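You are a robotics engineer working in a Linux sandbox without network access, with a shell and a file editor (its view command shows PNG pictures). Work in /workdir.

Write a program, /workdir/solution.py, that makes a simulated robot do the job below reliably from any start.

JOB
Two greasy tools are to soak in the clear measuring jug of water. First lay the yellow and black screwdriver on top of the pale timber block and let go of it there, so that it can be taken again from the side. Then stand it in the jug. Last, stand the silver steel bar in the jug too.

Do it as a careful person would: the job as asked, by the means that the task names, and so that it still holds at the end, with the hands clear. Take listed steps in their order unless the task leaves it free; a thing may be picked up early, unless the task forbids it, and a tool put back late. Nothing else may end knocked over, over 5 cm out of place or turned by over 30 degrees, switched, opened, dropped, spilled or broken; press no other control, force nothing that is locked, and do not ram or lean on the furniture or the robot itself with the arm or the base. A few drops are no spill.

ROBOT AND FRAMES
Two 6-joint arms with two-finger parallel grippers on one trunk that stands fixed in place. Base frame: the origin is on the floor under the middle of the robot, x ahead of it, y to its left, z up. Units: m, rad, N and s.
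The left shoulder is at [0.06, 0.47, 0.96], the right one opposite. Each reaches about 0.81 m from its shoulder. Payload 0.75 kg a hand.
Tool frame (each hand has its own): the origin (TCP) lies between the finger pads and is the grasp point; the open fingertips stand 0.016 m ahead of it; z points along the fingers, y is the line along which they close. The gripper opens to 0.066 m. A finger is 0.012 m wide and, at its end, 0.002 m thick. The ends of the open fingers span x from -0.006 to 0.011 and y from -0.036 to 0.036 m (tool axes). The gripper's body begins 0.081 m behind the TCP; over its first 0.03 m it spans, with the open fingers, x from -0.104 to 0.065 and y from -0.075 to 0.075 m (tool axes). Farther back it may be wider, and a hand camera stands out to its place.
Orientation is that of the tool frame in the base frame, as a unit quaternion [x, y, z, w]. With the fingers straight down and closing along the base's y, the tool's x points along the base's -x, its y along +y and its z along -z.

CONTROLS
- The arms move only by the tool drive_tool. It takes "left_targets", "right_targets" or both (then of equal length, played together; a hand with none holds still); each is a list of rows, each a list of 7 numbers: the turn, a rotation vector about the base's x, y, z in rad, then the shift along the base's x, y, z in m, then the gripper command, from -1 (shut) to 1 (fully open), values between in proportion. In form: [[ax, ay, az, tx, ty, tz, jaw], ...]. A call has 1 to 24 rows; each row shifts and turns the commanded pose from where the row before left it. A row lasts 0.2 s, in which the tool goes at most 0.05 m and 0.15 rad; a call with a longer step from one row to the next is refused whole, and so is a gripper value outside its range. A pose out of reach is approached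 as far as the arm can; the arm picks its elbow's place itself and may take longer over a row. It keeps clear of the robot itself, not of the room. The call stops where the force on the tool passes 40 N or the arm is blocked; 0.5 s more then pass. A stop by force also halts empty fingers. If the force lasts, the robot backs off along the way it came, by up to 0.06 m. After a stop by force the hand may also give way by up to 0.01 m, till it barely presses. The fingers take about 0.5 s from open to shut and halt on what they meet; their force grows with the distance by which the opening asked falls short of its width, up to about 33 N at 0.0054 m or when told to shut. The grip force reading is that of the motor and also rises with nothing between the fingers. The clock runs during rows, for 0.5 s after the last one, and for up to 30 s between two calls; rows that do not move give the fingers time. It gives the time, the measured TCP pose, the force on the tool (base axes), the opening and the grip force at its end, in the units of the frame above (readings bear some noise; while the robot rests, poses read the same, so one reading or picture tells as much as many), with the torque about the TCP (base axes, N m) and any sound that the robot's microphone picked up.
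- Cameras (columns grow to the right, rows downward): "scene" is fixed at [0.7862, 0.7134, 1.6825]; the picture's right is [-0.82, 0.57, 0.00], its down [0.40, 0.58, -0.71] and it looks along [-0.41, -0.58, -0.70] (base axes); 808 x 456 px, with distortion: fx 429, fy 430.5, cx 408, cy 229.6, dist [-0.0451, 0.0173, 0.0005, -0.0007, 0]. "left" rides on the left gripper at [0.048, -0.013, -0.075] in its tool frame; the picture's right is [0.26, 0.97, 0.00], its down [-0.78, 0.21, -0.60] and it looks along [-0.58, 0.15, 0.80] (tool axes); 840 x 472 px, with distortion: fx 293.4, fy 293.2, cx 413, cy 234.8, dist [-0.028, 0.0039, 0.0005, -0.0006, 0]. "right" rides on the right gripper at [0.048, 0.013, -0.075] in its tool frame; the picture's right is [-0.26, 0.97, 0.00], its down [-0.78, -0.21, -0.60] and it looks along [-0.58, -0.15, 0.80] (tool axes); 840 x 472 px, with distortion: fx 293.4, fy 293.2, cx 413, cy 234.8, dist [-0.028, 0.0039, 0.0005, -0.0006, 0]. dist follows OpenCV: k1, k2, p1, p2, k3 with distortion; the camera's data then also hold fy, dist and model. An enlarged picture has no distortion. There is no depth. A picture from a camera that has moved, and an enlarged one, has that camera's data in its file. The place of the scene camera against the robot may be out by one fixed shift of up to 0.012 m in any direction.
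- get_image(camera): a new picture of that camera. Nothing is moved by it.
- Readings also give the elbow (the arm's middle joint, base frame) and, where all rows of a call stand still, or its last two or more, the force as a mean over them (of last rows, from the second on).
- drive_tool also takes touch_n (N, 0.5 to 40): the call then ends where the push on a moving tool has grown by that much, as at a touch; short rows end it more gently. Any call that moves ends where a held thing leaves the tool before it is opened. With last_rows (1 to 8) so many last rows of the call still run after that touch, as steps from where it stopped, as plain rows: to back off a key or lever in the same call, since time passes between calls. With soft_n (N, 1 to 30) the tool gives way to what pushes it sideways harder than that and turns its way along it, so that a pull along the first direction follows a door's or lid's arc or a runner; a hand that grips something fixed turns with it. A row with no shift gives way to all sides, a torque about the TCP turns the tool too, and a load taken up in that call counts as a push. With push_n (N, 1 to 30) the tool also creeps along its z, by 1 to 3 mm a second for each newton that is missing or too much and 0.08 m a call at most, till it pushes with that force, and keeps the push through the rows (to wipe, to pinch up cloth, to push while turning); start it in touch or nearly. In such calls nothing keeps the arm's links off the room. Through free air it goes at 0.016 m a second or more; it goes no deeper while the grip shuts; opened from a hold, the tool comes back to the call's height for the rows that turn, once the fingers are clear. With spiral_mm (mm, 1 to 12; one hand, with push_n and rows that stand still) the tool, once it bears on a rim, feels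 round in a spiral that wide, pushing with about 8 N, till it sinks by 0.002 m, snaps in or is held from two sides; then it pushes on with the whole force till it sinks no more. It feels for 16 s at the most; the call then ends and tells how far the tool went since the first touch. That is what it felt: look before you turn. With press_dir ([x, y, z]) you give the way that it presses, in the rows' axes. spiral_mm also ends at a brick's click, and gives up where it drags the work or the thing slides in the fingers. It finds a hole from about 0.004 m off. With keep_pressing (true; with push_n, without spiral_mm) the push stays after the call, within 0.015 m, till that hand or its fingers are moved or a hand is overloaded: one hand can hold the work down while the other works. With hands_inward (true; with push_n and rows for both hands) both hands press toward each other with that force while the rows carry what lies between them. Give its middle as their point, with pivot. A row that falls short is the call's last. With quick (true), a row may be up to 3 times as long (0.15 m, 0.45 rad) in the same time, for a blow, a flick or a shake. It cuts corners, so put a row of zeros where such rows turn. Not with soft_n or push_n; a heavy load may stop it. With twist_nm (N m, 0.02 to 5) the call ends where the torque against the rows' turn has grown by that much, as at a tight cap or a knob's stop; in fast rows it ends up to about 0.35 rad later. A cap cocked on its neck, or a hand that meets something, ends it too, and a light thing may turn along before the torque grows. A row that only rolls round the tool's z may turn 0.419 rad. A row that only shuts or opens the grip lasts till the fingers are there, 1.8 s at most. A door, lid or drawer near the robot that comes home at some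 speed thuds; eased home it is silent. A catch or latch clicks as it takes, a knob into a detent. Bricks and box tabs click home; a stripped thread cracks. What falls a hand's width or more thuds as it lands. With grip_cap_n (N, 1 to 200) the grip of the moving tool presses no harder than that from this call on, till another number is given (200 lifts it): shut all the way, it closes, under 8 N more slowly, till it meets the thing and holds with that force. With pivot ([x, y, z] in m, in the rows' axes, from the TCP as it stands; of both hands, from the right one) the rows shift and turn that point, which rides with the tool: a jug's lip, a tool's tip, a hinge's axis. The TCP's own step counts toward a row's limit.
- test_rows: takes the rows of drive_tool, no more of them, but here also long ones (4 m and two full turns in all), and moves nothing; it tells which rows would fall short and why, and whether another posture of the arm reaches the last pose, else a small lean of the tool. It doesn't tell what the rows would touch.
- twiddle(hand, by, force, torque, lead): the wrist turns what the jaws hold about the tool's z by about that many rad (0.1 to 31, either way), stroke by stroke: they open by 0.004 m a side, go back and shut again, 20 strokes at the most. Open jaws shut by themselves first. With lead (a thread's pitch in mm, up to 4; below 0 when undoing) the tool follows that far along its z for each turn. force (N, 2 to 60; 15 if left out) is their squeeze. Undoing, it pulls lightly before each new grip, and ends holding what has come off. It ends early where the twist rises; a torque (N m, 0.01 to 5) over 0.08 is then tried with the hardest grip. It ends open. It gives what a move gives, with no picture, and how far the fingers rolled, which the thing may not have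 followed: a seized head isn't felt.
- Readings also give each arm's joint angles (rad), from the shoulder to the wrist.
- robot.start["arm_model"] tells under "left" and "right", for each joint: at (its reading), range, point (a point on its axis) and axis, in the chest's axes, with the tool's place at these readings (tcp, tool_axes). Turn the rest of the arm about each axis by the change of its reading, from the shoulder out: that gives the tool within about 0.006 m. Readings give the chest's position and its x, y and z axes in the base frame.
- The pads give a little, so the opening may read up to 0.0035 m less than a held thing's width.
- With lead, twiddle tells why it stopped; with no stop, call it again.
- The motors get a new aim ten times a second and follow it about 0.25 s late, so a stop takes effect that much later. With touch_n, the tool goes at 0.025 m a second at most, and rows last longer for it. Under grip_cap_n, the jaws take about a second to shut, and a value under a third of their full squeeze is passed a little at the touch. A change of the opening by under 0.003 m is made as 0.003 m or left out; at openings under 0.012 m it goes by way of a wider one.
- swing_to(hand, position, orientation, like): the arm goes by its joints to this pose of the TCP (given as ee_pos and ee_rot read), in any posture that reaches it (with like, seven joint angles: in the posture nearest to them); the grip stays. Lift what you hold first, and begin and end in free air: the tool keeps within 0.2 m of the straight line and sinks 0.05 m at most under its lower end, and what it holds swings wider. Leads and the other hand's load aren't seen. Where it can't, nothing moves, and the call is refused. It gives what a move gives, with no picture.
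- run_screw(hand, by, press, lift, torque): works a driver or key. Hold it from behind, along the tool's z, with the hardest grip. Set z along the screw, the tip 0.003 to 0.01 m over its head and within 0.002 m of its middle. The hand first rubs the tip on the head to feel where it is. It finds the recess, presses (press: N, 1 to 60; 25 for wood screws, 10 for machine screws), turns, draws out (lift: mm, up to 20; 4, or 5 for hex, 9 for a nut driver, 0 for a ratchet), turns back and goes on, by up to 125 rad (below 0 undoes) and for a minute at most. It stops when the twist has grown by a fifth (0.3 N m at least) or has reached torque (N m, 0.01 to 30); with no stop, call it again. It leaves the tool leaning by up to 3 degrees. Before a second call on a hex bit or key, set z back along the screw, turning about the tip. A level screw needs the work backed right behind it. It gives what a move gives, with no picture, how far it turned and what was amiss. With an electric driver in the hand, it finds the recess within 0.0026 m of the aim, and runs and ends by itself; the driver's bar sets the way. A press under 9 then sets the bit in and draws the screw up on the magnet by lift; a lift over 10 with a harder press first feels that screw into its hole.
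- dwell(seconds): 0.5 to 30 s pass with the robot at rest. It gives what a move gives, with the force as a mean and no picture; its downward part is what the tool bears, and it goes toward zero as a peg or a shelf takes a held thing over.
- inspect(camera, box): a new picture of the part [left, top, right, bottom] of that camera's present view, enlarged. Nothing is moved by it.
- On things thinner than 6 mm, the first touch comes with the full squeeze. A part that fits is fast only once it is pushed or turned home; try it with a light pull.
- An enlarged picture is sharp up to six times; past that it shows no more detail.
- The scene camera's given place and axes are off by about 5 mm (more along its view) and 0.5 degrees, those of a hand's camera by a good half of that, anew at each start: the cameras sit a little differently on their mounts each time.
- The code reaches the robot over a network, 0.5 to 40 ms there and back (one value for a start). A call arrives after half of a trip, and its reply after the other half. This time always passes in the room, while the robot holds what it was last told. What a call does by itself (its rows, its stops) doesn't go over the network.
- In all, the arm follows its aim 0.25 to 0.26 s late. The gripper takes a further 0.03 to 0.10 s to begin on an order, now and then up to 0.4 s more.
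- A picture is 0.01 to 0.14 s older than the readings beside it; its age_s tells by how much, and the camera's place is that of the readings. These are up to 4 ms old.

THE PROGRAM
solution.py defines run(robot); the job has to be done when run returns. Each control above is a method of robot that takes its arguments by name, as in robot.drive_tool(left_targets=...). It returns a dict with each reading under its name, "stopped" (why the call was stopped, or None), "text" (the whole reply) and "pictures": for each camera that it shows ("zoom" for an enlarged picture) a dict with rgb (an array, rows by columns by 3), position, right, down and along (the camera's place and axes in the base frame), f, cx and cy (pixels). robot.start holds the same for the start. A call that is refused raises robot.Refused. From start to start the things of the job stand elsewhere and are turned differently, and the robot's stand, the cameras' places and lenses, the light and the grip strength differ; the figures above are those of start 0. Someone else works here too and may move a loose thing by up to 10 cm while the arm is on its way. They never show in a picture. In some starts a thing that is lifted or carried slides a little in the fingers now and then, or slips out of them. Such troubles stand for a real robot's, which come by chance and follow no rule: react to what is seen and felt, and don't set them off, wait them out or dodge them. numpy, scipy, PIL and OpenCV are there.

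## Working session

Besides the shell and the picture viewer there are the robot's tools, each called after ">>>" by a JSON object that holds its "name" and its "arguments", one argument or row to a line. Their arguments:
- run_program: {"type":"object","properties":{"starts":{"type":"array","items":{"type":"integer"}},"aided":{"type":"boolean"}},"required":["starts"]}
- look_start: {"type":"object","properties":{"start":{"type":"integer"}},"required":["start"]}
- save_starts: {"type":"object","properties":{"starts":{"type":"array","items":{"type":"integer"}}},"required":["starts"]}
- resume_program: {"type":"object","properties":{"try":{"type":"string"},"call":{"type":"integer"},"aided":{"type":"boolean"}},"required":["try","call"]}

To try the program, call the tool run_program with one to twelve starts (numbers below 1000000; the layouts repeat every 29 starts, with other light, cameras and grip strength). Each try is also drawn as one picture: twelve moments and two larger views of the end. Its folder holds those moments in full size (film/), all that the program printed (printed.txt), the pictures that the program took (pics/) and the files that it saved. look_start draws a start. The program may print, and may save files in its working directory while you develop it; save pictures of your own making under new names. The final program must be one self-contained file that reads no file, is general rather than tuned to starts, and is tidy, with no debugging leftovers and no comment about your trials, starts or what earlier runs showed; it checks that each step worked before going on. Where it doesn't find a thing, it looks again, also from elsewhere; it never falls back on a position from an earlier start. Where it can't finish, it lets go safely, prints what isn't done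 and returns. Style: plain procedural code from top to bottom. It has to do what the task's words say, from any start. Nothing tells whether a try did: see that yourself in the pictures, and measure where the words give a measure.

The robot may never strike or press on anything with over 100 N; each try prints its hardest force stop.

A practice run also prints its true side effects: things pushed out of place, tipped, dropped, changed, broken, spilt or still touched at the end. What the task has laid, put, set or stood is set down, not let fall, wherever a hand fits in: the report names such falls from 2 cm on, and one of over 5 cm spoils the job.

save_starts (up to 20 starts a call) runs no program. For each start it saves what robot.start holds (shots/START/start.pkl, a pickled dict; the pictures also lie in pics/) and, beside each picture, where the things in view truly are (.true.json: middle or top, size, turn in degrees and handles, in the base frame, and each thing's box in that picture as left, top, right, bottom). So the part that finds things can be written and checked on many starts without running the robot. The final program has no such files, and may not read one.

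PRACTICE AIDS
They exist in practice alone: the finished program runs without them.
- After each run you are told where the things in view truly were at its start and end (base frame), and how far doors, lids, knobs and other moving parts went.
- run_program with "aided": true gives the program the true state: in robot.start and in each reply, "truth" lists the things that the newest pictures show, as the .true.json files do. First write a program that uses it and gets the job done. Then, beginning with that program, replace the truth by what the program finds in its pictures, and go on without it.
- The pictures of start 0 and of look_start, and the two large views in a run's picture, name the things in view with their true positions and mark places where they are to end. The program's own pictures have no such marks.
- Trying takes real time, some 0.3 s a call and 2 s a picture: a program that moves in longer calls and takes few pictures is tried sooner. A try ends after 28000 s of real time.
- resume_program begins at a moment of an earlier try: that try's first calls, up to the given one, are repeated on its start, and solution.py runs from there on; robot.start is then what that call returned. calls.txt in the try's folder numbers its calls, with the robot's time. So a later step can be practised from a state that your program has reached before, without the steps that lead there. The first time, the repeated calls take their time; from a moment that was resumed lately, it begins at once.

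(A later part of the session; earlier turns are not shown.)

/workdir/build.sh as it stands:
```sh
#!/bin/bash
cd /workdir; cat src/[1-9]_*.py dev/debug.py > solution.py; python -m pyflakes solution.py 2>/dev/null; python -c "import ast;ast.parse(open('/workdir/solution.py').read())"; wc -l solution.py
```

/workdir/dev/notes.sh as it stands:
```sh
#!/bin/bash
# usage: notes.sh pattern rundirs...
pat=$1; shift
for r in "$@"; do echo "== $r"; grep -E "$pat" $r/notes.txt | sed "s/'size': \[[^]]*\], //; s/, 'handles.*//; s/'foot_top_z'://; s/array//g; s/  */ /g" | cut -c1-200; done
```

```bash
cd /workdir && dev/notes.sh 'STOP|TROUBLE|hold |take|set_down|at release|standing' runs/014_start{4,19,27} | cut -c1-160; grep -h pregrasp runs/014*/notes.txt | awk '{printf "%s:%s ", substr($3,1,1), $6}'; echo; dev/notes.sh standing runs/014_start{5,18}
```

```text
== runs/014_start4
 78.8 take left screwdriver cost 0.0 (([-0.036, 0. , 0.004]), ([-1., 0., 0.]))
 102.4 hold 3 0 screwdriver #21 score 0.83 [0.491 0.426 0.909] [-0.589 -0.806 -0.05 ] ERR [-3.5 1.9 -7.1] yaw -1 {'tilt': 2, [0.899, 0.933]
 111.7 set_down screwdriver cost 1.9 (([0.328, 0.078, 0.995]), ([ 0.172, 0.985, -0. ]))
 129.1 hold 3 0 screwdriver #24 score 0.67 [0.329 0.076 1.059] [ 0.172 0.983 -0.058] ERR [ 1. 2.2 -0. ] yaw -1 {'tilt': 7, [1.038, 1.081]
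 140.7 at release [ 0.36 -1.3 0.734] [13.3, -21.5, 6.5]
 158.9 take right screwdriver cost 2.0 (([0.051, 0. , 0.053]), ([0.707, 0. , 0.707]))
 185.2 STOP left stopped in row 2 (right hand): the held thing left the tool; the commanded pose is now the [0.293 0.527 1.16 ] [-0.1, 1.6, 1.1]
 189.9 hold -32 0 screwdriver #34 score 0.20 [0.324 0.061 0.995] [ 0.138 0.841 -0.524] ERR [ 7.2 -9.4 0. ] yaw -3 {'tilt': 0, [0.98, 1.011]
 196.6 TROUBLE the screwdriver slipped out of the fingers
 215.2 take right screwdriver cost 1.9 (([ 0.059, -0. , 0.044]), ([ 0.819, -0. , 0.574]))
 241.6 hold 0 0 screwdriver #41 score 0.95 [0.316 0.067 1.013] [ 0.099 0.994 -0.036] ERR [ 0.9 -2.9 -2.8] yaw -1 {'tilt': 3, [0.996, 1.037]
 247.9 set_down screwdriver cost 1.8 (([ 0.544, -0.078, 0.96 ]), ([-0.268, 0.224, -0.937]))
 262.4 hold -2 0 screwdriver #44 score 1.01 [ 0.52 -0.094 1.118] [ 0.108 0.354 -0.929] ERR [-1. 4.3 8.5] yaw 3 {'tilt': 111, [1.009, 1.212]
 285.5 at release [6.253 0.148 1.845] [-6.6, -5.6, 10.2]
 301.9 standing screwdriver #49 score 0.70 [ 0.545 -0.081 0.956] [ 0.002 0.439 -0.898] ERR [ 1.6 -0.2 5.6] yaw -4 {'tilt': 117, [0.852, 1.049]
 312.1 take right bar cost 3.5 (([ 0.048, -0. , 0.043]), ([-0.848, 0. , -0.53 ]))
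 340.6 hold -3 0 bar #56 score 0.69 [ 0.477 -0.185 0.882] [-0.995 -0.025 0.093] ERR [1.8 2.5 0.6] yaw 0 {'tilt': 10, [0.859, 0.904]}
 350.3 set_down bar cost 2.3 (([ 0.541, -0.039, 0.933]), ([0.377, 0.002, 0.926]))
 368.8 hold -24 0 bar #59 score 0.39 [ 0.555 -0.072 1.105] [-0.398 -0.37 0.84 ] ERR [0.6 2.9 5. ] yaw 2 {'tilt': 122, [1.032, 1.169]}
 382.5 set_down bar cost 5.1 (([ 0.555, -0.043, 0.936]), ([-0.135, 0.262, 0.956]))
 389.7 hold -2 0 bar #64 score 0.47 [ 0.536 -0.058 1.09 ] [-0.356 -0.063 0.932] ERR [2.9 6.6 7.4] yaw -1 {'tilt': 110, [1.009, 1.158]}
 414.6 at release [ 0.441 3.262 -9.845] [-17.9, -15.3, 0.5]
 431.2 standing bar #69 score 0.41 [ 0.524 -0.072 0.931] [-0.243 0.367 0.898] ERR [-19.6 -36.2 -6.6] yaw 22 {'tilt': 80, [0.863, 1.014]}
== runs/014_start19
 84.3 take left screwdriver cost 0.7 (([-0.035, -0. , -0.006]), ([-0.966, -0. , -0.259]))
 104.5 hold 4 0 screwdriver #30 score 0.69 [0.465 0.407 0.911] [-0.116 0.991 -0.07 ] ERR [ 0.8 1.5 -6. ] yaw -0 {'tilt': 3, [0.901, 0.934]
 115.8 set_down screwdriver cost 0.6 (([0.325, 0.044, 0.995]), ([-0.087, 0.996, -0. ]))
 127.7 hold 4 0 screwdriver #33 score 0.73 [0.324 0.048 1.057] [-0.089 0.993 -0.074] ERR [1.6 1.8 0.4] yaw -1 {'tilt': 3, [1.038, 1.075]
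 142.1 at release [-0.234 -0.111 2.147] [3.8, -6.3, 12.8]
 161.4 take right screwdriver cost 2.1 (([ 0.059, -0. , 0.044]), ([ 0.819, -0. , 0.574]))
 191.9 hold -2 0 screwdriver #43 score 0.95 [0.323 0.039 1.027] [-0.096 0.995 -0.041] ERR [-0.2 -3.5 -5.2] yaw 2 {'tilt': 3, [1.013, 1.051]
 198.9 set_down screwdriver cost 1.7 (([ 0.625, -0.104, 0.96 ]), ([-0.219, 0.248, -0.944]))
 210.4 hold -4 0 screwdriver #46 score 1.08 [ 0.59 -0.12 1.13] [ 0.095 0.252 -0.963] ERR [ 6.7 -2.4 1.4] yaw -15 {'tilt': 99, [1.024, 1.233]
 223.0 at release [-0.127 -0.135 -1.534] [-19.1, -10.5, -5.7]
 238.5 standing screwdriver #51 score 0.64 [ 0.609 -0.096 0.952] [-0.04 0.496 -0.867] ERR [ 1.1 -2.2 1.5] yaw -5 {'tilt': 112, [0.85, 1.051]
 248.6 take right bar cost 7.0 (([0.043, 0. , 0.05 ]), ([-0.766, -0. , -0.643]))
 276.2 hold -14 0 bar #58 score 0.74 [ 0.385 -0.186 0.89 ] [-0.934 -0.267 0.237] ERR [-5.1 -2.3 -0.6] yaw -1 {'tilt': 18, [0.859, 0.923]}
 285.4 set_down bar cost 5.4 (([ 0.601, -0.062, 0.933]), ([-0.378, 0.078, 0.923]))
 296.5 hold -27 0 bar #61 score 0.42 [ 0.616 -0.068 1.12 ] [-0.638 -0.337 0.692] ERR [-1.1 -3.6 9.5] yaw -1 {'tilt': 137, [1.053, 1.17]}
 305.2 set_down bar cost 46.2 (([ 0.601, -0.065, 0.93 ]), ([-0.454, -0.136, 0.881]))
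 310.1 hold 2 0 bar #66 score 0.66 [ 0.617 -0.068 1.12 ] [-0.627 -0.326 0.708] ERR [-1.1 -4. 9.3] yaw -2 {'tilt': 137, [1.052, 1.17]}
 319.1 set_down bar cost 9.7 (([0.325, 0.044, 0.988]), ([-0.996, 0.087, -0. ]))
 335.2 hold -20 0 bar #69 score 0.43 [0.301 0.047 1.019] [-0.936 0.078 0.342] ERR [-8.8 0.2 -1.4] yaw -1 {'tilt': 26, [0.979, 1.061]}
 347.1 set_down bar cost 12.1 (([0.325, 0.044, 0.988]), ([-0.996, -0.087, -0. ]))
 354.8 hold -21 0 bar #74 score 0.32 [0.3 0.043 1.018] [-0.926 -0.077 0.37 ] ERR [-11.1 -1.7 -5.2] yaw -1 {'tilt': 29, [0.979, 1.067]}
 363.6 set_down bar cost inf (([0.325, 0.044, 0.988]), ([ 0.087, 0.996, -0. ]))
 368.4 hold 0 0 bar #79 score 0.48 [0.3 0.043 1.02 ] [-0.925 -0.081 0.37 ] ERR [-10.3 -1.4 -3.9] yaw -1 {'tilt': 30, [0.979, 1.07]}
 377.1 set_down bar cost inf (([ 0.296, -0.213, 0.868]), ([ 1., 0., -0.]))
 377.1 TROUBLE the bar has to be gripped anew
 385.0 hold 0 0 bar #82 score 0.41 [0.251 0.038 1.031] [-0.921 -0.078 0.381] ERR [-6.8 -1.2 -0.1] yaw -1 {'tilt': 36, [0.979, 1.083]}
 393.4 set_down bar cost 5.2 (([ 0.601, -0.068, 0.931]), ([-0.451, -0.052, 0.891]))
 407.5 hold -24 0 bar #85 score 0.10 [ 0.56 -0.089 1.092] [-0.093 -0.147 0.985] ERR [-9.5 -7.4 4.7] yaw -72 {'tilt': 96, [1.011, 1.163]}
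 423.9 at release [-1.776 -0.687 -0.332] [-19.0, -18.1, -4.8]
 443.5 standing bar #90 score 0.43 [ 0.625 -0.07 0.933] [0.341 0.17 0.924] ERR [10.1 -9.5 2.3] yaw 23 {'tilt': 124, [0.863, 0.999]}
== runs/014_start27
 93.7 take left screwdriver cost 0.0 (([-0.036, 0. , 0.004]), ([-1., -0., 0.]))
 106.6 STOP left stopped in row 6 (left hand): the held thing left the tool; the commanded pose is now the [0.438 0.372 0.917] [1.6, -0.7, -0.3]
 106.6 TROUBLE the screwdriver slipped out of the fingers
 124.4 take left screwdriver cost 0.0 (([-0.036, 0. , 0.004]), ([-1., -0., 0.]))
 145.1 hold 3 0 screwdriver #25 score 0.98 [0.454 0.344 0.913] [ 0.549 -0.834 -0.057] ERR [-5. 1.6 -4.5] yaw 1 {'tilt': 21, [0.898, 0.939]
 155.3 set_down screwdriver cost 5.5 (([ 0.427, -0. , 0.995]), ([ 0.761, 0.649, -0. ]))
 165.8 hold 4 0 screwdriver #28 score 0.85 [0.425 0.003 1.067] [ 0.773 0.631 -0.058] ERR [-1.2 0.2 -3. ] yaw 0 {'tilt': 8, [1.052, 1.088]
 178.8 at release [0.383 0.304 7.768] [8.3, -13.2, -1.3]
 192.9 take right screwdriver cost 3.7 (([-0.055, 0. , 0.044]), ([-0.819, -0. , 0.574]))
 211.9 hold 2 0 screwdriver #38 score 0.74 [ 0.424 -0.006 1.027] [ 0.78 0.624 -0.042] ERR [-2.7 -2.9 -6. ] yaw -0 {'tilt': 2, [1.016, 1.051]
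 218.2 set_down screwdriver cost 3.4 (([ 0.697, -0.145, 0.96 ]), ([-0.133, 0.311, -0.941]))
 238.5 hold 3 0 screwdriver #41 score 0.72 [ 0.693 -0.151 1.12 ] [ 0.194 0.377 -0.906] ERR [2.8 5.1 1.2] yaw -0 {'tilt': 111, [1.017, 1.221]
 254.4 at release [ 0.731 -0.97 0.156] [-28.2, -9.3, -3.0]
 273.4 standing screwdriver #46 score 0.73 [ 0.704 -0.133 0.954] [-0.23 0.412 -0.881] ERR [ 3.8 -1.8 -0.1] yaw -2 {'tilt': 72, [0.855, 1.052]
 288.5 take right bar cost 0.2 (([-0.006, 0. , 0.011]), ([-1., -0., 0.]))
 314.1 hold 2 0 bar #53 score 0.90 [ 0.404 -0.315 0.903] [-0.331 -0.943 -0.025] ERR [ 0.2 1.5 -4.3] yaw 1 {'tilt': 0, [0.898, 0.917]}
 325.9 set_down bar cost 2.0 (([ 0.417, -0.063, 0.988]), ([-0.35 , 0.937, -0. ]))
 338.7 hold 2 0 bar #56 score 0.96 [ 0.415 -0.064 1.053] [-0.344 0.938 -0.039] ERR [ 0.4 -0.3 1.2] yaw 0 {'tilt': 10, [1.041, 1.063]}
 350.8 at release [ 0.562 1.327 -0.414] [18.5, 22.2, 8.8]
 372.9 TROUBLE the bar has to be gripped anew
 375.5 take right bar cost 6.0 (([-0.045, -0. , 0.05 ]), ([-0.766, -0. , 0.643]))
 395.9 hold 0 0 bar #66 score 0.77 [ 0.421 -0.066 1.018] [-0.33 0.944 -0.021] ERR [-0.1 -1.7 -4.4] yaw 0 {'tilt': 11, [1.01, 1.034]}
 404.6 set_down bar cost 6.8 (([ 0.686, -0.118, 0.933]), ([ 0.226, 0.327, -0.917]))
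 418.8 hold 0 0 bar #69 score 0.10 [ 0.69 -0.139 1.087] [ 0.539 0.357 -0.763] ERR [0.1 3.7 6.9] yaw 0 {'tilt': 125, [1.014, 1.146]}
 442.9 STOP right stopped in row 2 (right hand): the force on the tool passed its limit at 40 N (the reading [ 0.687 -0.119 1.015] [-8.9, -3.6, -2.3]
 444.8 at release [ 1.245 -1.249 6.294] [10.5, 4.2, 3.4]
 463.2 standing bar #74 score 0.34 [ 0.705 -0.111 0.928] [-0.519 -0.091 0.85 ] ERR [14.9 0.1 -2.3] yaw 144 {'tilt': 119, [0.859, 1.0]}
s:0.80 s:0.79 s:0.86 s:0.81 b:0.71 b:0.59 b:0.68 b:0.00 b:0.79 b:0.78 s:0.21 s:0.86 s:0.84 s:0.90 s:0.84 b:0.60 b:0.60 s:0.81 s:0.77 s:0.84 s:0.79 b:0.70 b:0.80 s:0.80 s:0.73 s:0.80 s:0.78 s:0.61 s:0.48 b:0.89 b:0.85 b:0.68 b:0.56 s:0.80 s:0.75 s:0.79 s:0.76 s:0.65 s:0.63 b:0.69 b:0.73 s:0.78 s:0.75 s:0.47 s:0.26 s:0.79 s:0.76 b:0.92 b:0.82 
== runs/014_start5
 263.6 standing screwdriver #46 score 0.83 [ 0.464 -0.031 0.952] [ 0.497 0.074 -0.865] ERR [-3.3 -3.1 2.2] yaw -3 {'tilt': 86, [0.855, 1.046]
 359.4 standing bar #61 score 0.39 [ 0.483 -0.024 0.928] [ 0.46 -0.233 -0.857] ERR [-2.3 -2.3 2.2] yaw -153 {'tilt': 125, [0.859, 0.993]}
== runs/014_start18
 250.0 standing screwdriver #45 score 0.83 [ 0.692 -0.148 0.954] [-0.012 0.473 -0.881] ERR [4.9 1.5 2.9] yaw -5 {'tilt': 113, [0.85, 1.051]
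 357.3 standing bar #60 score 0.39 [ 0.692 -0.14 0.923] [ 0.54 -0.305 0.784] ERR [ 1.9 -15.5 -5.2] yaw -31 {'tilt': 123, [0.859, 0.996]}
```

```bash
cd /workdir && ./build.sh && wc -l src/* dev/* && cat src/1_head.py src/2_geom.py src/3_motion.py
```

```text
1579 solution.py
    97 src/1_head.py
   230 src/2_geom.py
   137 src/3_motion.py
   150 src/4_cam.py
   167 src/5_block.py
   176 src/6_spot.py
   175 src/7_plan.py
   233 src/8_find.py
   179 src/9_flow.py
    35 dev/collect.py
    35 dev/debug.py
     5 dev/ed.py
    31 dev/exp_aim.py
    43 dev/explib.py
    36 dev/fit1.py
    20 dev/fit2.py
     4 dev/notes.sh
    56 dev/off.py
    20 dev/t_bar.py
    13 dev/t_cal.py
    25 dev/t_cal2.py
    15 dev/t_cal3.py
    32 dev/t_cal4.py
     3 dev/t_cal5.py
    15 dev/t_false.py
    15 dev/t_false2.py
    25 dev/t_jug0.py
    16 dev/t_jug1.py
    10 dev/t_lag.py
    28 dev/t_plan.py
    10 dev/t_plan2.py
    14 dev/t_slide.py
    20 dev/t_spot.py
    10 dev/t_tip.py
    11 dev/t_tool0.py
    24 dev/tips.py
    30 dev/util.py
     9 dev/v_hold.py
    10 dev/v_tag.py
  2164 total
"""Lay the screwdriver on the timber block, take it again from the side and stand it in
the jug, then stand the steel bar in the jug.

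Hands and cameras are first calibrated on the block. Each thing is found by fitting a
model of its shape to pictures, and each move is planned clear of all that was found.
"""
from types import SimpleNamespace

import cv2
import numpy as np
from scipy.optimize import least_squares
from scipy.spatial.transform import Rotation

# ---------------------------------------------------------------- the robot

HANDS = ("left", "right")
OTHER = {"left": "right", "right": "left"}
UPPER_ARM, FOREARM, WRIST_TO_TCP, ELBOW_CRANK = 0.3059, 0.3, 0.1997, 0.196
# Joint ranges that are used: short of the stops, the straight elbow and the straight wrist.
JOINT_LOW = np.array([-1.9, -1.2, 0.45, -2.9, 0.25, -2.92])
JOINT_HIGH = np.array([1.9, 1.18, 2.75, 2.9, 2.1, 2.92])
FULL_OPENING = 0.066
PIXEL = 0.0009
# Cross-sections of a finger in the tool frame: z, x from, x to, inner and outer y beyond the pad.
FINGER = np.array([[0.016, -0.004, 0.008, 0.0, 0.002],
                   [-0.036, -0.020, 0.024, 0.005, 0.025],
                   [-0.050, -0.028, 0.031, 0.007, 0.028],
                   [-0.060, -0.027, 0.030, 0.008, 0.029],
                   [-0.078, -0.019, 0.024, 0.008, 0.029]])
PAD = np.array([0.002, 0.0, 0.0])
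FINGERTIPS = np.array([[0.0084, -0.0333, 0.016], [0.0084, 0.0333, 0.016]])
# Balls (x, y, z, radius) that cover the rest of a hand: rail, cameras, motor and wrist.
HAND_BALLS = np.array(
    [[x, y, -0.091, 0.017] for x in (-0.009, 0.012) for y in np.linspace(-0.062, 0.062, 7)]
    + [[x, y, z, 0.018] for x, z in ((-0.100, -0.120), (-0.075, -0.130)) for y in (-0.014, 0.014)]
    + [[0.052, -0.012, -0.084, 0.015], [0.052, 0.012, -0.084, 0.015], [-0.05, 0, -0.132, 0.018],
       [-0.005, 0, -0.122, 0.042], [0, 0, -0.165, 0.045], [0, 0, -0.2, 0.045]])

# ---------------------------------------------------------------- the things

UP = np.array([0.0, 0.0, 1.0])
TABLE = 0.86
BLOCK_TOP, BLOCK_BEVEL = TABLE + 0.12, 0.00025
BLOCK_BOX = np.array([[-0.13, -0.06, TABLE], [0.13, 0.06, BLOCK_TOP]])
JUG_FLOOR, JUG_WATER, JUG_RIM = TABLE + 0.004, TABLE + 0.095, TABLE + 0.145
JUG_RADII, JUG_SPOUT = (0.0505, 0.0585), 0.011
JUG_HANDLE_BOX = np.array([[0.058, -0.012, TABLE + 0.015], [0.104, 0.012, TABLE + 0.135]])
# The workplace, about the middle button of the control panel.
FURNITURE_BOXES = np.array([[[-0.040, -0.130, TABLE], [0.137, 0.115, TABLE + 0.062]],
                            [[-0.015, -0.120, TABLE], [0.130, 0.100, TABLE + 0.088]],
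                            [[0.070, -0.120, TABLE], [0.125, -0.070, TABLE + 0.105]],
                            [[0.020, 0.110, TABLE], [1.0, 0.345, TABLE + 0.065]],
                            [[-0.040, 0.345, TABLE], [0.6, 0.900, TABLE + 0.055]],
                            [[0.230, -0.380, TABLE], [0.6, 0.0, TABLE + 0.075]],
                            [[0.330, -0.530, TABLE], [0.5, -0.380, TABLE + 0.290]]])
TABLE_AREA = np.array([[-0.332, -0.53], [0.30, 0.80]])
# The panel's coloured parts: x, y, height, and their tints.
PANEL_MARKS = np.array([[0.0, -0.042, 0.074, -0.6, -0.8], [0.0, 0.042, 0.074, 1.0, 0.0], [0.0, 0.084, 0.074, -0.9, 0.4],
                        [0.006, -0.094, 0.078, 1.0, 0.0], [0.098, -0.094, 0.098, 1.0, 0.0],
                        [-0.014, -0.072, 0.063, 0.15, 1.0], [-0.014, -0.116, 0.063, 0.15, 1.0],
                        [0.038, -0.072, 0.063, 0.15, 1.0], [0.038, -0.116, 0.063, 0.15, 1.0]])

# The tools are measured from their middles along their axes. A profile gives the radius, and rods
# (from, to, radius) cover the tool. Marks tell its looks: what is to be seen, with which weight,
# from where to where along it, and how far to either side.
TOOLS = {
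    "screwdriver": SimpleNamespace(
        profile=([-0.102, -0.097, -0.088, -0.05, -0.025, -0.003, 0.002, 0.102],
                 [0.008, 0.0135, 0.0165, 0.0165, 0.013, 0.0125, 0.0032, 0.0032]),
        rods=[(-0.088, -0.012, 0.017), (0.0, 0.1, 0.004)], height=0.015, coarsest=0.003, ends_up=(-1,),
        widths=(0.02, 0.038), gap=0.05, middle_grips=(-0.038, -0.05, -0.065), end_grips=(-0.07,), slants=(35, 45, 55),
        marks=[("yellow", 0.3, -0.018, -0.003, (0.003, 0.009)), ("yellow", 0.2, -0.100, -0.091, (0.004, 0.009)),
               ("yellow", -0.3, -0.080, -0.030, (0.004, 0.011)), ("yellow", -0.2, -0.02, 0.0, (0.016, 0.02)),
               ("yellow", -0.1, -0.114, -0.106, (0.003, 0.008)), ("dark", 0.15, -0.080, -0.030, (0.004, 0.011)),
               ("lengthwise", 0.1, -0.088, -0.045, (0.0165,)), ("lengthwise", 0.25, 0.012, 0.096, (0.0025,)),
               ("lengthwise", -0.15, -0.14, -0.112, (0.0025,))]),
    "bar": SimpleNamespace(
        profile=([-0.075, -0.05, -0.042, 0.075], [0.009, 0.009, 0.006, 0.006]),
        rods=[(-0.069, -0.05, 0.009), (-0.05, 0.071, 0.006)], height=0.008, coarsest=0.0014, ends_up=(-1, 1),
        widths=(0.007, 0.022), gap=0.034, middle_grips=(-0.008, -0.028, 0.012), end_grips=(-0.061, 0.054), slants=(50, 42, 58),
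        marks=[("lengthwise", 0.35, -0.04, 0.06, (0.002, 0.0055)), ("lengthwise", 0.1, -0.07, -0.052, (0.009,)),
               ("lengthwise", -0.1, -0.04, 0.07, (0.011, 0.015)), ("busy", 0.35, -0.04, 0.06, (0.002, 0.0055)),
               ("busy", 0.25, -0.075, -0.052, (0.004, 0.009)), ("busy", 0.25, 0.066, 0.075, (0.001, 0.004)),
               ("busy", -0.35, -0.035, 0.075, (0.0105, 0.015)), ("busy", -0.35, -0.088, -0.079, (0.002, 0.007)),
               ("busy", -0.35, 0.079, 0.088, (0.001, 0.004)), ("yellow", -0.5, -0.07, 0.07, (0.002,))]),
}

# Plans are chosen by their cost; from this cost on they cannot be carried out.
TOO_DEAR = 40

# What is known at present: readings, calibration and the places of the things.
W = SimpleNamespace()


class Trouble(Exception):
    """A step did not work out."""


# ---------------------------------------------------------------- geometry


def unit(v):
    return v / np.maximum(np.linalg.norm(v, axis=-1, keepdims=True), 1e-9)


def length(v):
    return np.sqrt(dot(v, v))


def dot(a, b):
    return sum(a[..., k] * b[..., k] for k in range(a.shape[-1]))


def apply(R, v):
    return np.einsum("...ij,...j->...i", R, v)


def inverse(R):
    return np.swapaxes(R, -1, -2)


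def turn(axis, angle):
    """Rotation matrices about the x, y or z axis (0, 1 or 2)."""
    i, j = (axis + 1) % 3, (axis + 2) % 3
    R = np.zeros(np.shape(angle) + (3, 3))
    R[..., axis, axis] = 1
    R[..., i, i] = R[..., j, j] = np.cos(angle)
    R[..., j, i], R[..., i, j] = np.sin(angle), -np.sin(angle)
    return R


def heading(yaw, dip=0.0):
    """Unit vectors of that yaw that dip below the level by that angle."""
    return np.stack(np.broadcast_arrays(np.cos(yaw) * np.cos(dip), np.sin(yaw) * np.cos(dip), -np.sin(dip)), -1)


def yaw_of(v):
    return np.arctan2(v[..., 1], v[..., 0])


def facing(yaw, dip, roll):
    """Tool axes with the fingers along heading(yaw, dip); unrolled, the tool's x is on the underside."""
    return turn(2, yaw) @ turn(1, np.pi / 2 + dip) @ turn(2, roll)


def frame(first, second):
    """Axes of which the first is given and the second is as near as can be to the one given."""
    third = unit(np.cross(first, second))
    return np.stack(np.broadcast_arrays(first, np.cross(third, first), third), -1)


def grid(*values):
    """All combinations of the values, as one flat array for each."""
    return [g.ravel() for g in np.meshgrid(*values, indexing="ij")]


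def spot(place, z=0.0):
    """The point at height z over a place (x, y, ...)."""
    return np.stack(np.broadcast_arrays(place[..., 0], place[..., 1], z), -1)


def from_local(place, points):
    """Points given about a place (x, y, yaw), in the base frame."""
    return points @ turn(2, place[2]).T + spot(place)


def to_local(place, points):
    return (points - spot(place)) @ turn(2, place[2])


def box_distance(points, box):
    """How far points are beyond the faces of a box."""
    x, y, z = (np.abs(points[..., k] - box[:, k].mean()) - np.ptp(box[:, k]) / 2 for k in range(3))
    return np.maximum(np.maximum(x, y), z)


def segment_distance(points, a, b):
    offset = points - a
    along = dot(offset, unit(b - a))
    nearest = np.clip(along, 0, length(b - a))
    return np.sqrt(np.abs(dot(offset, offset) + nearest * (nearest - 2 * along)))


# ---------------------------------------------------------------- kinematics and clearance


def forward(hand, q):
    """TCP, tool axes and elbow for joint angles q."""
    upper = q[..., 1] + ELBOW_CRANK
    elbow = W.shoulder[hand] + UPPER_ARM * heading(q[..., 0], upper - np.pi / 2)
    fore = turn(2, q[..., 0]) @ turn(1, q[..., 1] + q[..., 2])
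    R = fore @ turn(2, q[..., 3]) @ turn(1, q[..., 4]) @ turn(2, q[..., 5])
    return elbow + FOREARM * fore[..., 2] + WRIST_TO_TCP * R[..., 2], R, elbow


def joints_for(hand, p, R):
    """Joint angles for poses of the TCP; those out of reach come out with a straight elbow."""
    wrist = p - WRIST_TO_TCP * R[..., 2] - W.shoulder[hand]
    cosine = (dot(wrist, wrist) - UPPER_ARM ** 2 - FOREARM ** 2) / (2 * UPPER_ARM * FOREARM)
    bend = np.arccos(np.clip(cosine, -1, 1))
    upper = (np.arctan2(length(wrist[..., :2]), wrist[..., 2])
             - np.arctan2(FOREARM * np.sin(bend), UPPER_ARM + FOREARM * np.cos(bend)))
    M = inverse(turn(2, yaw_of(wrist)) @ turn(1, upper + bend)) @ R
    return np.stack([yaw_of(wrist), upper - ELBOW_CRANK, bend + ELBOW_CRANK,
                     np.arctan2(M[..., 1, 2], M[..., 0, 2]), np.arccos(np.clip(M[..., 2, 2], -1, 1)),
                     np.arctan2(M[..., 2, 1], -M[..., 2, 0])], -1)


def joint_room(q):
    """How far the joints are inside their ranges, and from folding the camera bracket onto the forearm."""
    folded = 3.3 - 0.5 * np.abs(q[..., 5]) - q[..., 4]
    return np.minimum(np.minimum(q - JOINT_LOW, JOINT_HIGH - q).min(-1), folded)


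def read_pose(hand):
    return np.array(W.reading[hand + "_ee_pos"]), Rotation.from_quat(W.reading[hand + "_ee_rot"]).as_matrix()


def read_joints(hand, p=None, R=None):
    """The joint angles as the motors read them, at present or for a pose that was read."""
    if p is None:
        p, R = read_pose(hand)
    return joints_for(hand, p - W.stated_shoulder[hand] + W.shoulder[hand], R)


def joints(hand):
    """The joint angles as they truly are."""
    return read_joints(hand) + W.offsets[hand]


def pose(hand):
    return forward(hand, joints(hand))[:2]


def opening(hand):
    return W.reading[hand + "_opening"]


def finger_points(gap, depths):
    """Corners of the fingers' cross-sections in the tool frame, as (finger, corner, xyz)."""
    x0, x1, y0, y1 = (np.interp(-depths, -FINGER[:, 0], FINGER[:, k]) for k in range(1, 5))
    one = np.concatenate([np.stack([x, y + gap / 2, depths], -1) for x in (x0, x1) for y in (y0, y1)])
    return np.stack([one, one * [1, -1, 1]])


def middle_and_ends(name, lie):
    return lie[0] + np.outer((0, 1, -1), TOOLS[name].profile[0][-1] * lie[1])


def tool_balls(name, lie):
    """Balls that cover a tool with this middle and direction."""
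    along, radius = TOOLS[name].profile
    s = np.linspace(along[0] + 0.008, along[-1] - 0.004, 14)
    return np.c_[lie[0] + s[:, None] * lie[1], np.interp(s, along, radius)]


def jug_radius(z):
    return np.interp(z, (TABLE, JUG_RIM), JUG_RADII)


def spout_bulge(angle):
    """How far the rim stands out at that angle from the spout."""
    return JUG_SPOUT * np.exp(-(angle / 0.42) ** 2)


def jug_distance(points):
    local = to_local(W.jug, points)
    section = np.stack([length(local[..., :2]), local[..., 2]], -1)
    wall = segment_distance(section, np.array([JUG_RADII[0], TABLE]), np.array([JUG_RADII[1], JUG_RIM]))
    return np.minimum(wall - 0.002, box_distance(local, JUG_HANDLE_BOX))


def tools_distance(points):
    """Distance to the tools that are not in a hand."""
    distance = np.full(points.shape[:-1], 1.0)
    for name, (middle, direction) in W.tools.items():
        for a, b, radius in TOOLS[name].rods:
            distance = np.minimum(distance, segment_distance(points, middle + a * direction, middle + b * direction) - radius)
    return distance


def furniture_distance(points):
    return np.min([box_distance(points - spot(W.panel), box) for box in FURNITURE_BOXES], 0)


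def room_distance(points, grace=0.0):
    """Distance to the nearest thing; table and block count as lower by grace."""
    raised = points + np.multiply.outer(grace, UP)
    found = [raised[..., 2] - TABLE, tools_distance(points)]
    if W.block is not None:
        found.append(box_distance(to_local(W.block, raised), BLOCK_BOX))
    if W.panel is not None:
        found.append(furniture_distance(points))
    found.append(points[..., 2] - JUG_RIM if W.jug is None else jug_distance(points))
    return np.min(found, 0)


def parked(hand):
    """The posture in which an arm is out of the other arm's way and of the cameras' view."""
    yaw = 0.25 * np.sign(W.shoulder[hand][1])
    return joints_for(hand, W.shoulder[hand] + 0.24 * heading(yaw) + 0.2 * UP, facing(yaw, 1.3, 0.0))


def clearance(hand, q, gap, held=None, resting=False, other=parked):
    """Free space round an arm, its fingers and what they hold, for postures q.

    With resting, the fingertips and the held tool may lie on the table or on the block.
    The other arm counts as parked, or with other=joints as where it is now.
    """
    p, R, elbow = forward(hand, q)
    fingers = finger_points(gap, np.linspace(0.016, -0.074, 19 if resting else 7)).reshape(-1, 3)
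    carried = tool_balls(*held) if held else np.zeros((0, 4))
    balls = np.concatenate([HAND_BALLS, np.c_[fingers, 0 * fingers[:, 0]], carried])
    grace = np.r_[0 * HAND_BALLS[:, 0], np.clip(fingers[:, 2] + 0.02, 0, 0.025), 0 * carried[:, 0] + 0.025]
    points = p[..., None, :] + balls[:, :3] @ inverse(R)
    elbow, wrist = elbow[..., None, :], (p - WRIST_TO_TCP * R[..., 2])[..., None, :]
    shoulder = W.shoulder[hand]
    far_p, far_R, far_elbow = forward(OTHER[hand], other(OTHER[hand]))
    far_wrist = far_p - WRIST_TO_TCP * far_R[:, 2]
    found = [room_distance(points, grace * resting),
             segment_distance(points, shoulder - 0.13 * UP, shoulder - 0.03 * UP) - 0.075,
             segment_distance(points, shoulder, elbow) - 0.02,
             segment_distance(points, far_elbow, far_wrist) - 0.05,
             segment_distance(points, far_wrist, far_p - 0.08 * far_R[:, 2]) - 0.11]
    forearm = elbow + np.linspace(0, 0.8, 5)[:, None] * (wrist - elbow)
    return np.minimum((np.min(found, 0) - balls[:, 3]).min(-1), room_distance(forearm).min(-1) - 0.045)


# ---------------------------------------------------------------- moving


def friction_lag(hand, q, way):
    """By how much the joints come to rest off their aims after turning that way (+1 or -1)."""
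    p, R, _ = forward(hand, q)
    lever = length((p - 0.1 * R[:, 2] - W.shoulder[hand])[:2])
    onward = np.array([-0.002, 0.026 * lever - 0.008, 0.001, -0.006, -0.001, -0.003])
    back = np.array([0.002, 0.078 * lever, 0.012, 0.006, 0.006, 0.003])
    return np.where(way > 0, onward + W.trim[hand][1], back + W.trim[hand][0])


def send(hand, rows, **options):
    """Play rows with the present grip. Tells whether they were stopped."""
    jaw = 2 * W.gap[hand] / FULL_OPENING - 1
    for first in range(0, len(rows), 24):
        targets = [[*map(float, row), float(jaw)] for row in rows[first:first + 24]]
        W.reading = W.robot.drive_tool(**{hand + "_targets": targets}, **options)
        if W.reading["stopped"]:
            W.aim[hand] = read_joints(hand)
            note("STOP", hand, W.reading["stopped"][:90], pose(hand)[0], W.reading[hand + "_ft_force"])  # DEBUG
            return True
    return False


def drive(hand, postures, speed=0.15, **options):
    """Pass through postures, aiming ahead of the joints' friction. Tells whether it was stopped."""
    rows, q = [], joints(hand)
    for goal in postures:
        line = forward(hand, np.linspace(q, goal, 9))[0]
        travel = max(length(np.diff(line, axis=0)).sum(), 0.22 * np.abs(goal - q).max())
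        W.way[hand] = np.where(np.abs(goal - q) > 0.0015, np.sign(goal - q), W.way[hand])
        for step in np.linspace(q, goal, int(travel / (0.2 * speed)) + 2)[1:]:
            aim = step - W.offsets[hand] - friction_lag(hand, step, W.way[hand])
            p, R, _ = forward(hand, np.array([W.aim[hand], aim]))
            row = np.r_[Rotation.from_matrix(R[1] @ R[0].T).as_rotvec(), p[1] - p[0]]
            parts = int(max(length(row[:3]) / 0.145, length(row[3:]) / 0.048)) + 1
            rows += [row / parts] * parts
            W.aim[hand] = aim
        q = goal
    if send(hand, rows + [np.zeros(6)], **options):
        return True
    index = ((W.way[hand] > 0).astype(int), np.arange(6))
    W.trim[hand][index] = np.clip(W.trim[hand][index] + 0.7 * (joints(hand) - q), -0.03, 0.03)
    return False


def miss(hand, q):
    """How far the TCP is from where posture q has it."""
    return length(pose(hand)[0] - forward(hand, q)[0])


def settle(hand, q, within=0.0015):
    """Work off what is left between the arm and posture q."""
    for _ in range(4):
        note("  settle", 1000 * (pose(hand)[0] - forward(hand, q)[0]).round(4), "dq", (1000 * (joints(hand) - q)).round(), "aim", (1000 * (read_joints(hand) - W.aim[hand])).round(), "way", W.way[hand], "trim", (1000 * W.trim[hand]).round().ravel())  # DEBUG
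        if miss(hand, q) < within:
            return
        drive(hand, [q], 0.04)


def grip(hand, gap):
    """Set the fingers that far apart; 0 shuts them."""
    if gap == W.gap[hand] == FULL_OPENING:
        return
    W.gap[hand] = gap
    for _ in range(3):
        if not send(hand, [np.zeros(6)] * 2):
            return


def straight(hand, q, shift, steps=4):
    """Postures that shift the tool along a straight line from postures q on."""
    p, R, _ = forward(hand, q)
    shifts = np.linspace(0, 1, steps + 1)[1:, None] * np.asarray(shift)[..., None, :]
    return joints_for(hand, p[..., None, :] + shifts, R[..., None, :, :])


def fall_risk(hand, path, held):
    """How bad a fall of the held tool would be at each posture of a path."""
    p, R, _ = forward(hand, path)
    middle = p + apply(R, held[1][0])
    to_edge = (middle[..., :2] - W.panel[:2] - TABLE_AREA[0]).min(-1)
    to_furniture = furniture_distance(spot(middle, TABLE))
    return middle[..., 2] - TABLE + 2 * np.maximum(0.12 - to_edge, 0) + 2 * np.maximum(0.1 - to_furniture, 0)


def route(hand, start, goal, held=None):
    """Postures that lead to the goal through free space, or None."""
    gap = max(opening(hand), W.gap[hand])
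    ends = clearance(hand, np.array([start, goal]), gap, held, other=joints)
    best, best_cost = None, np.inf
    for spread in (0.0, 0.1, 0.25, 0.5, 0.8):
        count = 120 if spread else 1
        stray = W.random.normal(size=(count, 1, 6)) + 0.5 * W.random.normal(size=(count, 2, 6))
        vias = np.linspace(start, goal, 5)[[1, 3]] + spread * stray * [0.7, 0.7, 1, 1.5, 1.5, 1.5]
        vias = np.clip(vias, np.minimum(JOINT_LOW, start), np.maximum(JOINT_HIGH, start))
        knots = [np.tile(start, (count, 1)), vias[:, 0], vias[:, 1], np.tile(goal, (count, 1))]
        path = np.concatenate([np.linspace(a, b, n, axis=1) for a, b, n in zip(knots, knots[1:], (9, 16, 9))], 1)
        steps = length(np.diff(forward(hand, path)[0], axis=1)) + 0.05 * length(np.diff(path, axis=1))
        gone = np.c_[np.zeros(count), np.cumsum(steps, 1)]
        needed = np.minimum(np.minimum(ends[0] + 0.3 * gone, ends[1] + 0.3 * (gone[:, -1:] - gone)) - 0.004, 0.025)
        cost = gone[:, -1] + (4 * fall_risk(hand, path, held).mean(1) if held else 0)
        for k in np.argsort(cost):
            if cost[k] < best_cost and (clearance(hand, path[k], gap, held, other=joints) > needed[k]).all():
                best, best_cost = [*vias[k], goal], cost[k]
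        if best and (not held or spread >= 0.25):
            break
    return best


def travel(hand, goal, speed=0.15):
    """Go to a posture through free space."""
    W.trim[hand] *= 0.3
    for _ in range(3):
        way = route(hand, joints(hand), goal, W.held.get(hand))
        if way is None:
            raise Trouble("there is no free way for the %s arm" % hand)
        stopped = drive(hand, way, speed)
        check_grip(hand)
        note("travel", hand, "miss %.1f" % (1000 * miss(hand, goal)), goal)  # DEBUG
        if not stopped and miss(hand, goal) < 0.02:
            return
    raise Trouble("the %s arm does not get where it should" % hand)


def check_grip(hand):
    if hand in W.held and opening(hand) < 0.003:
        name = W.held.pop(hand)[0]
        W.last_seen[name] = spot(pose(hand)[0], TABLE)
        raise Trouble("the %s slipped out of the fingers" % name)


def park(hand):
    if np.abs(joints(hand) - parked(hand)).max() > 0.12:
        travel(hand, parked(hand))
```

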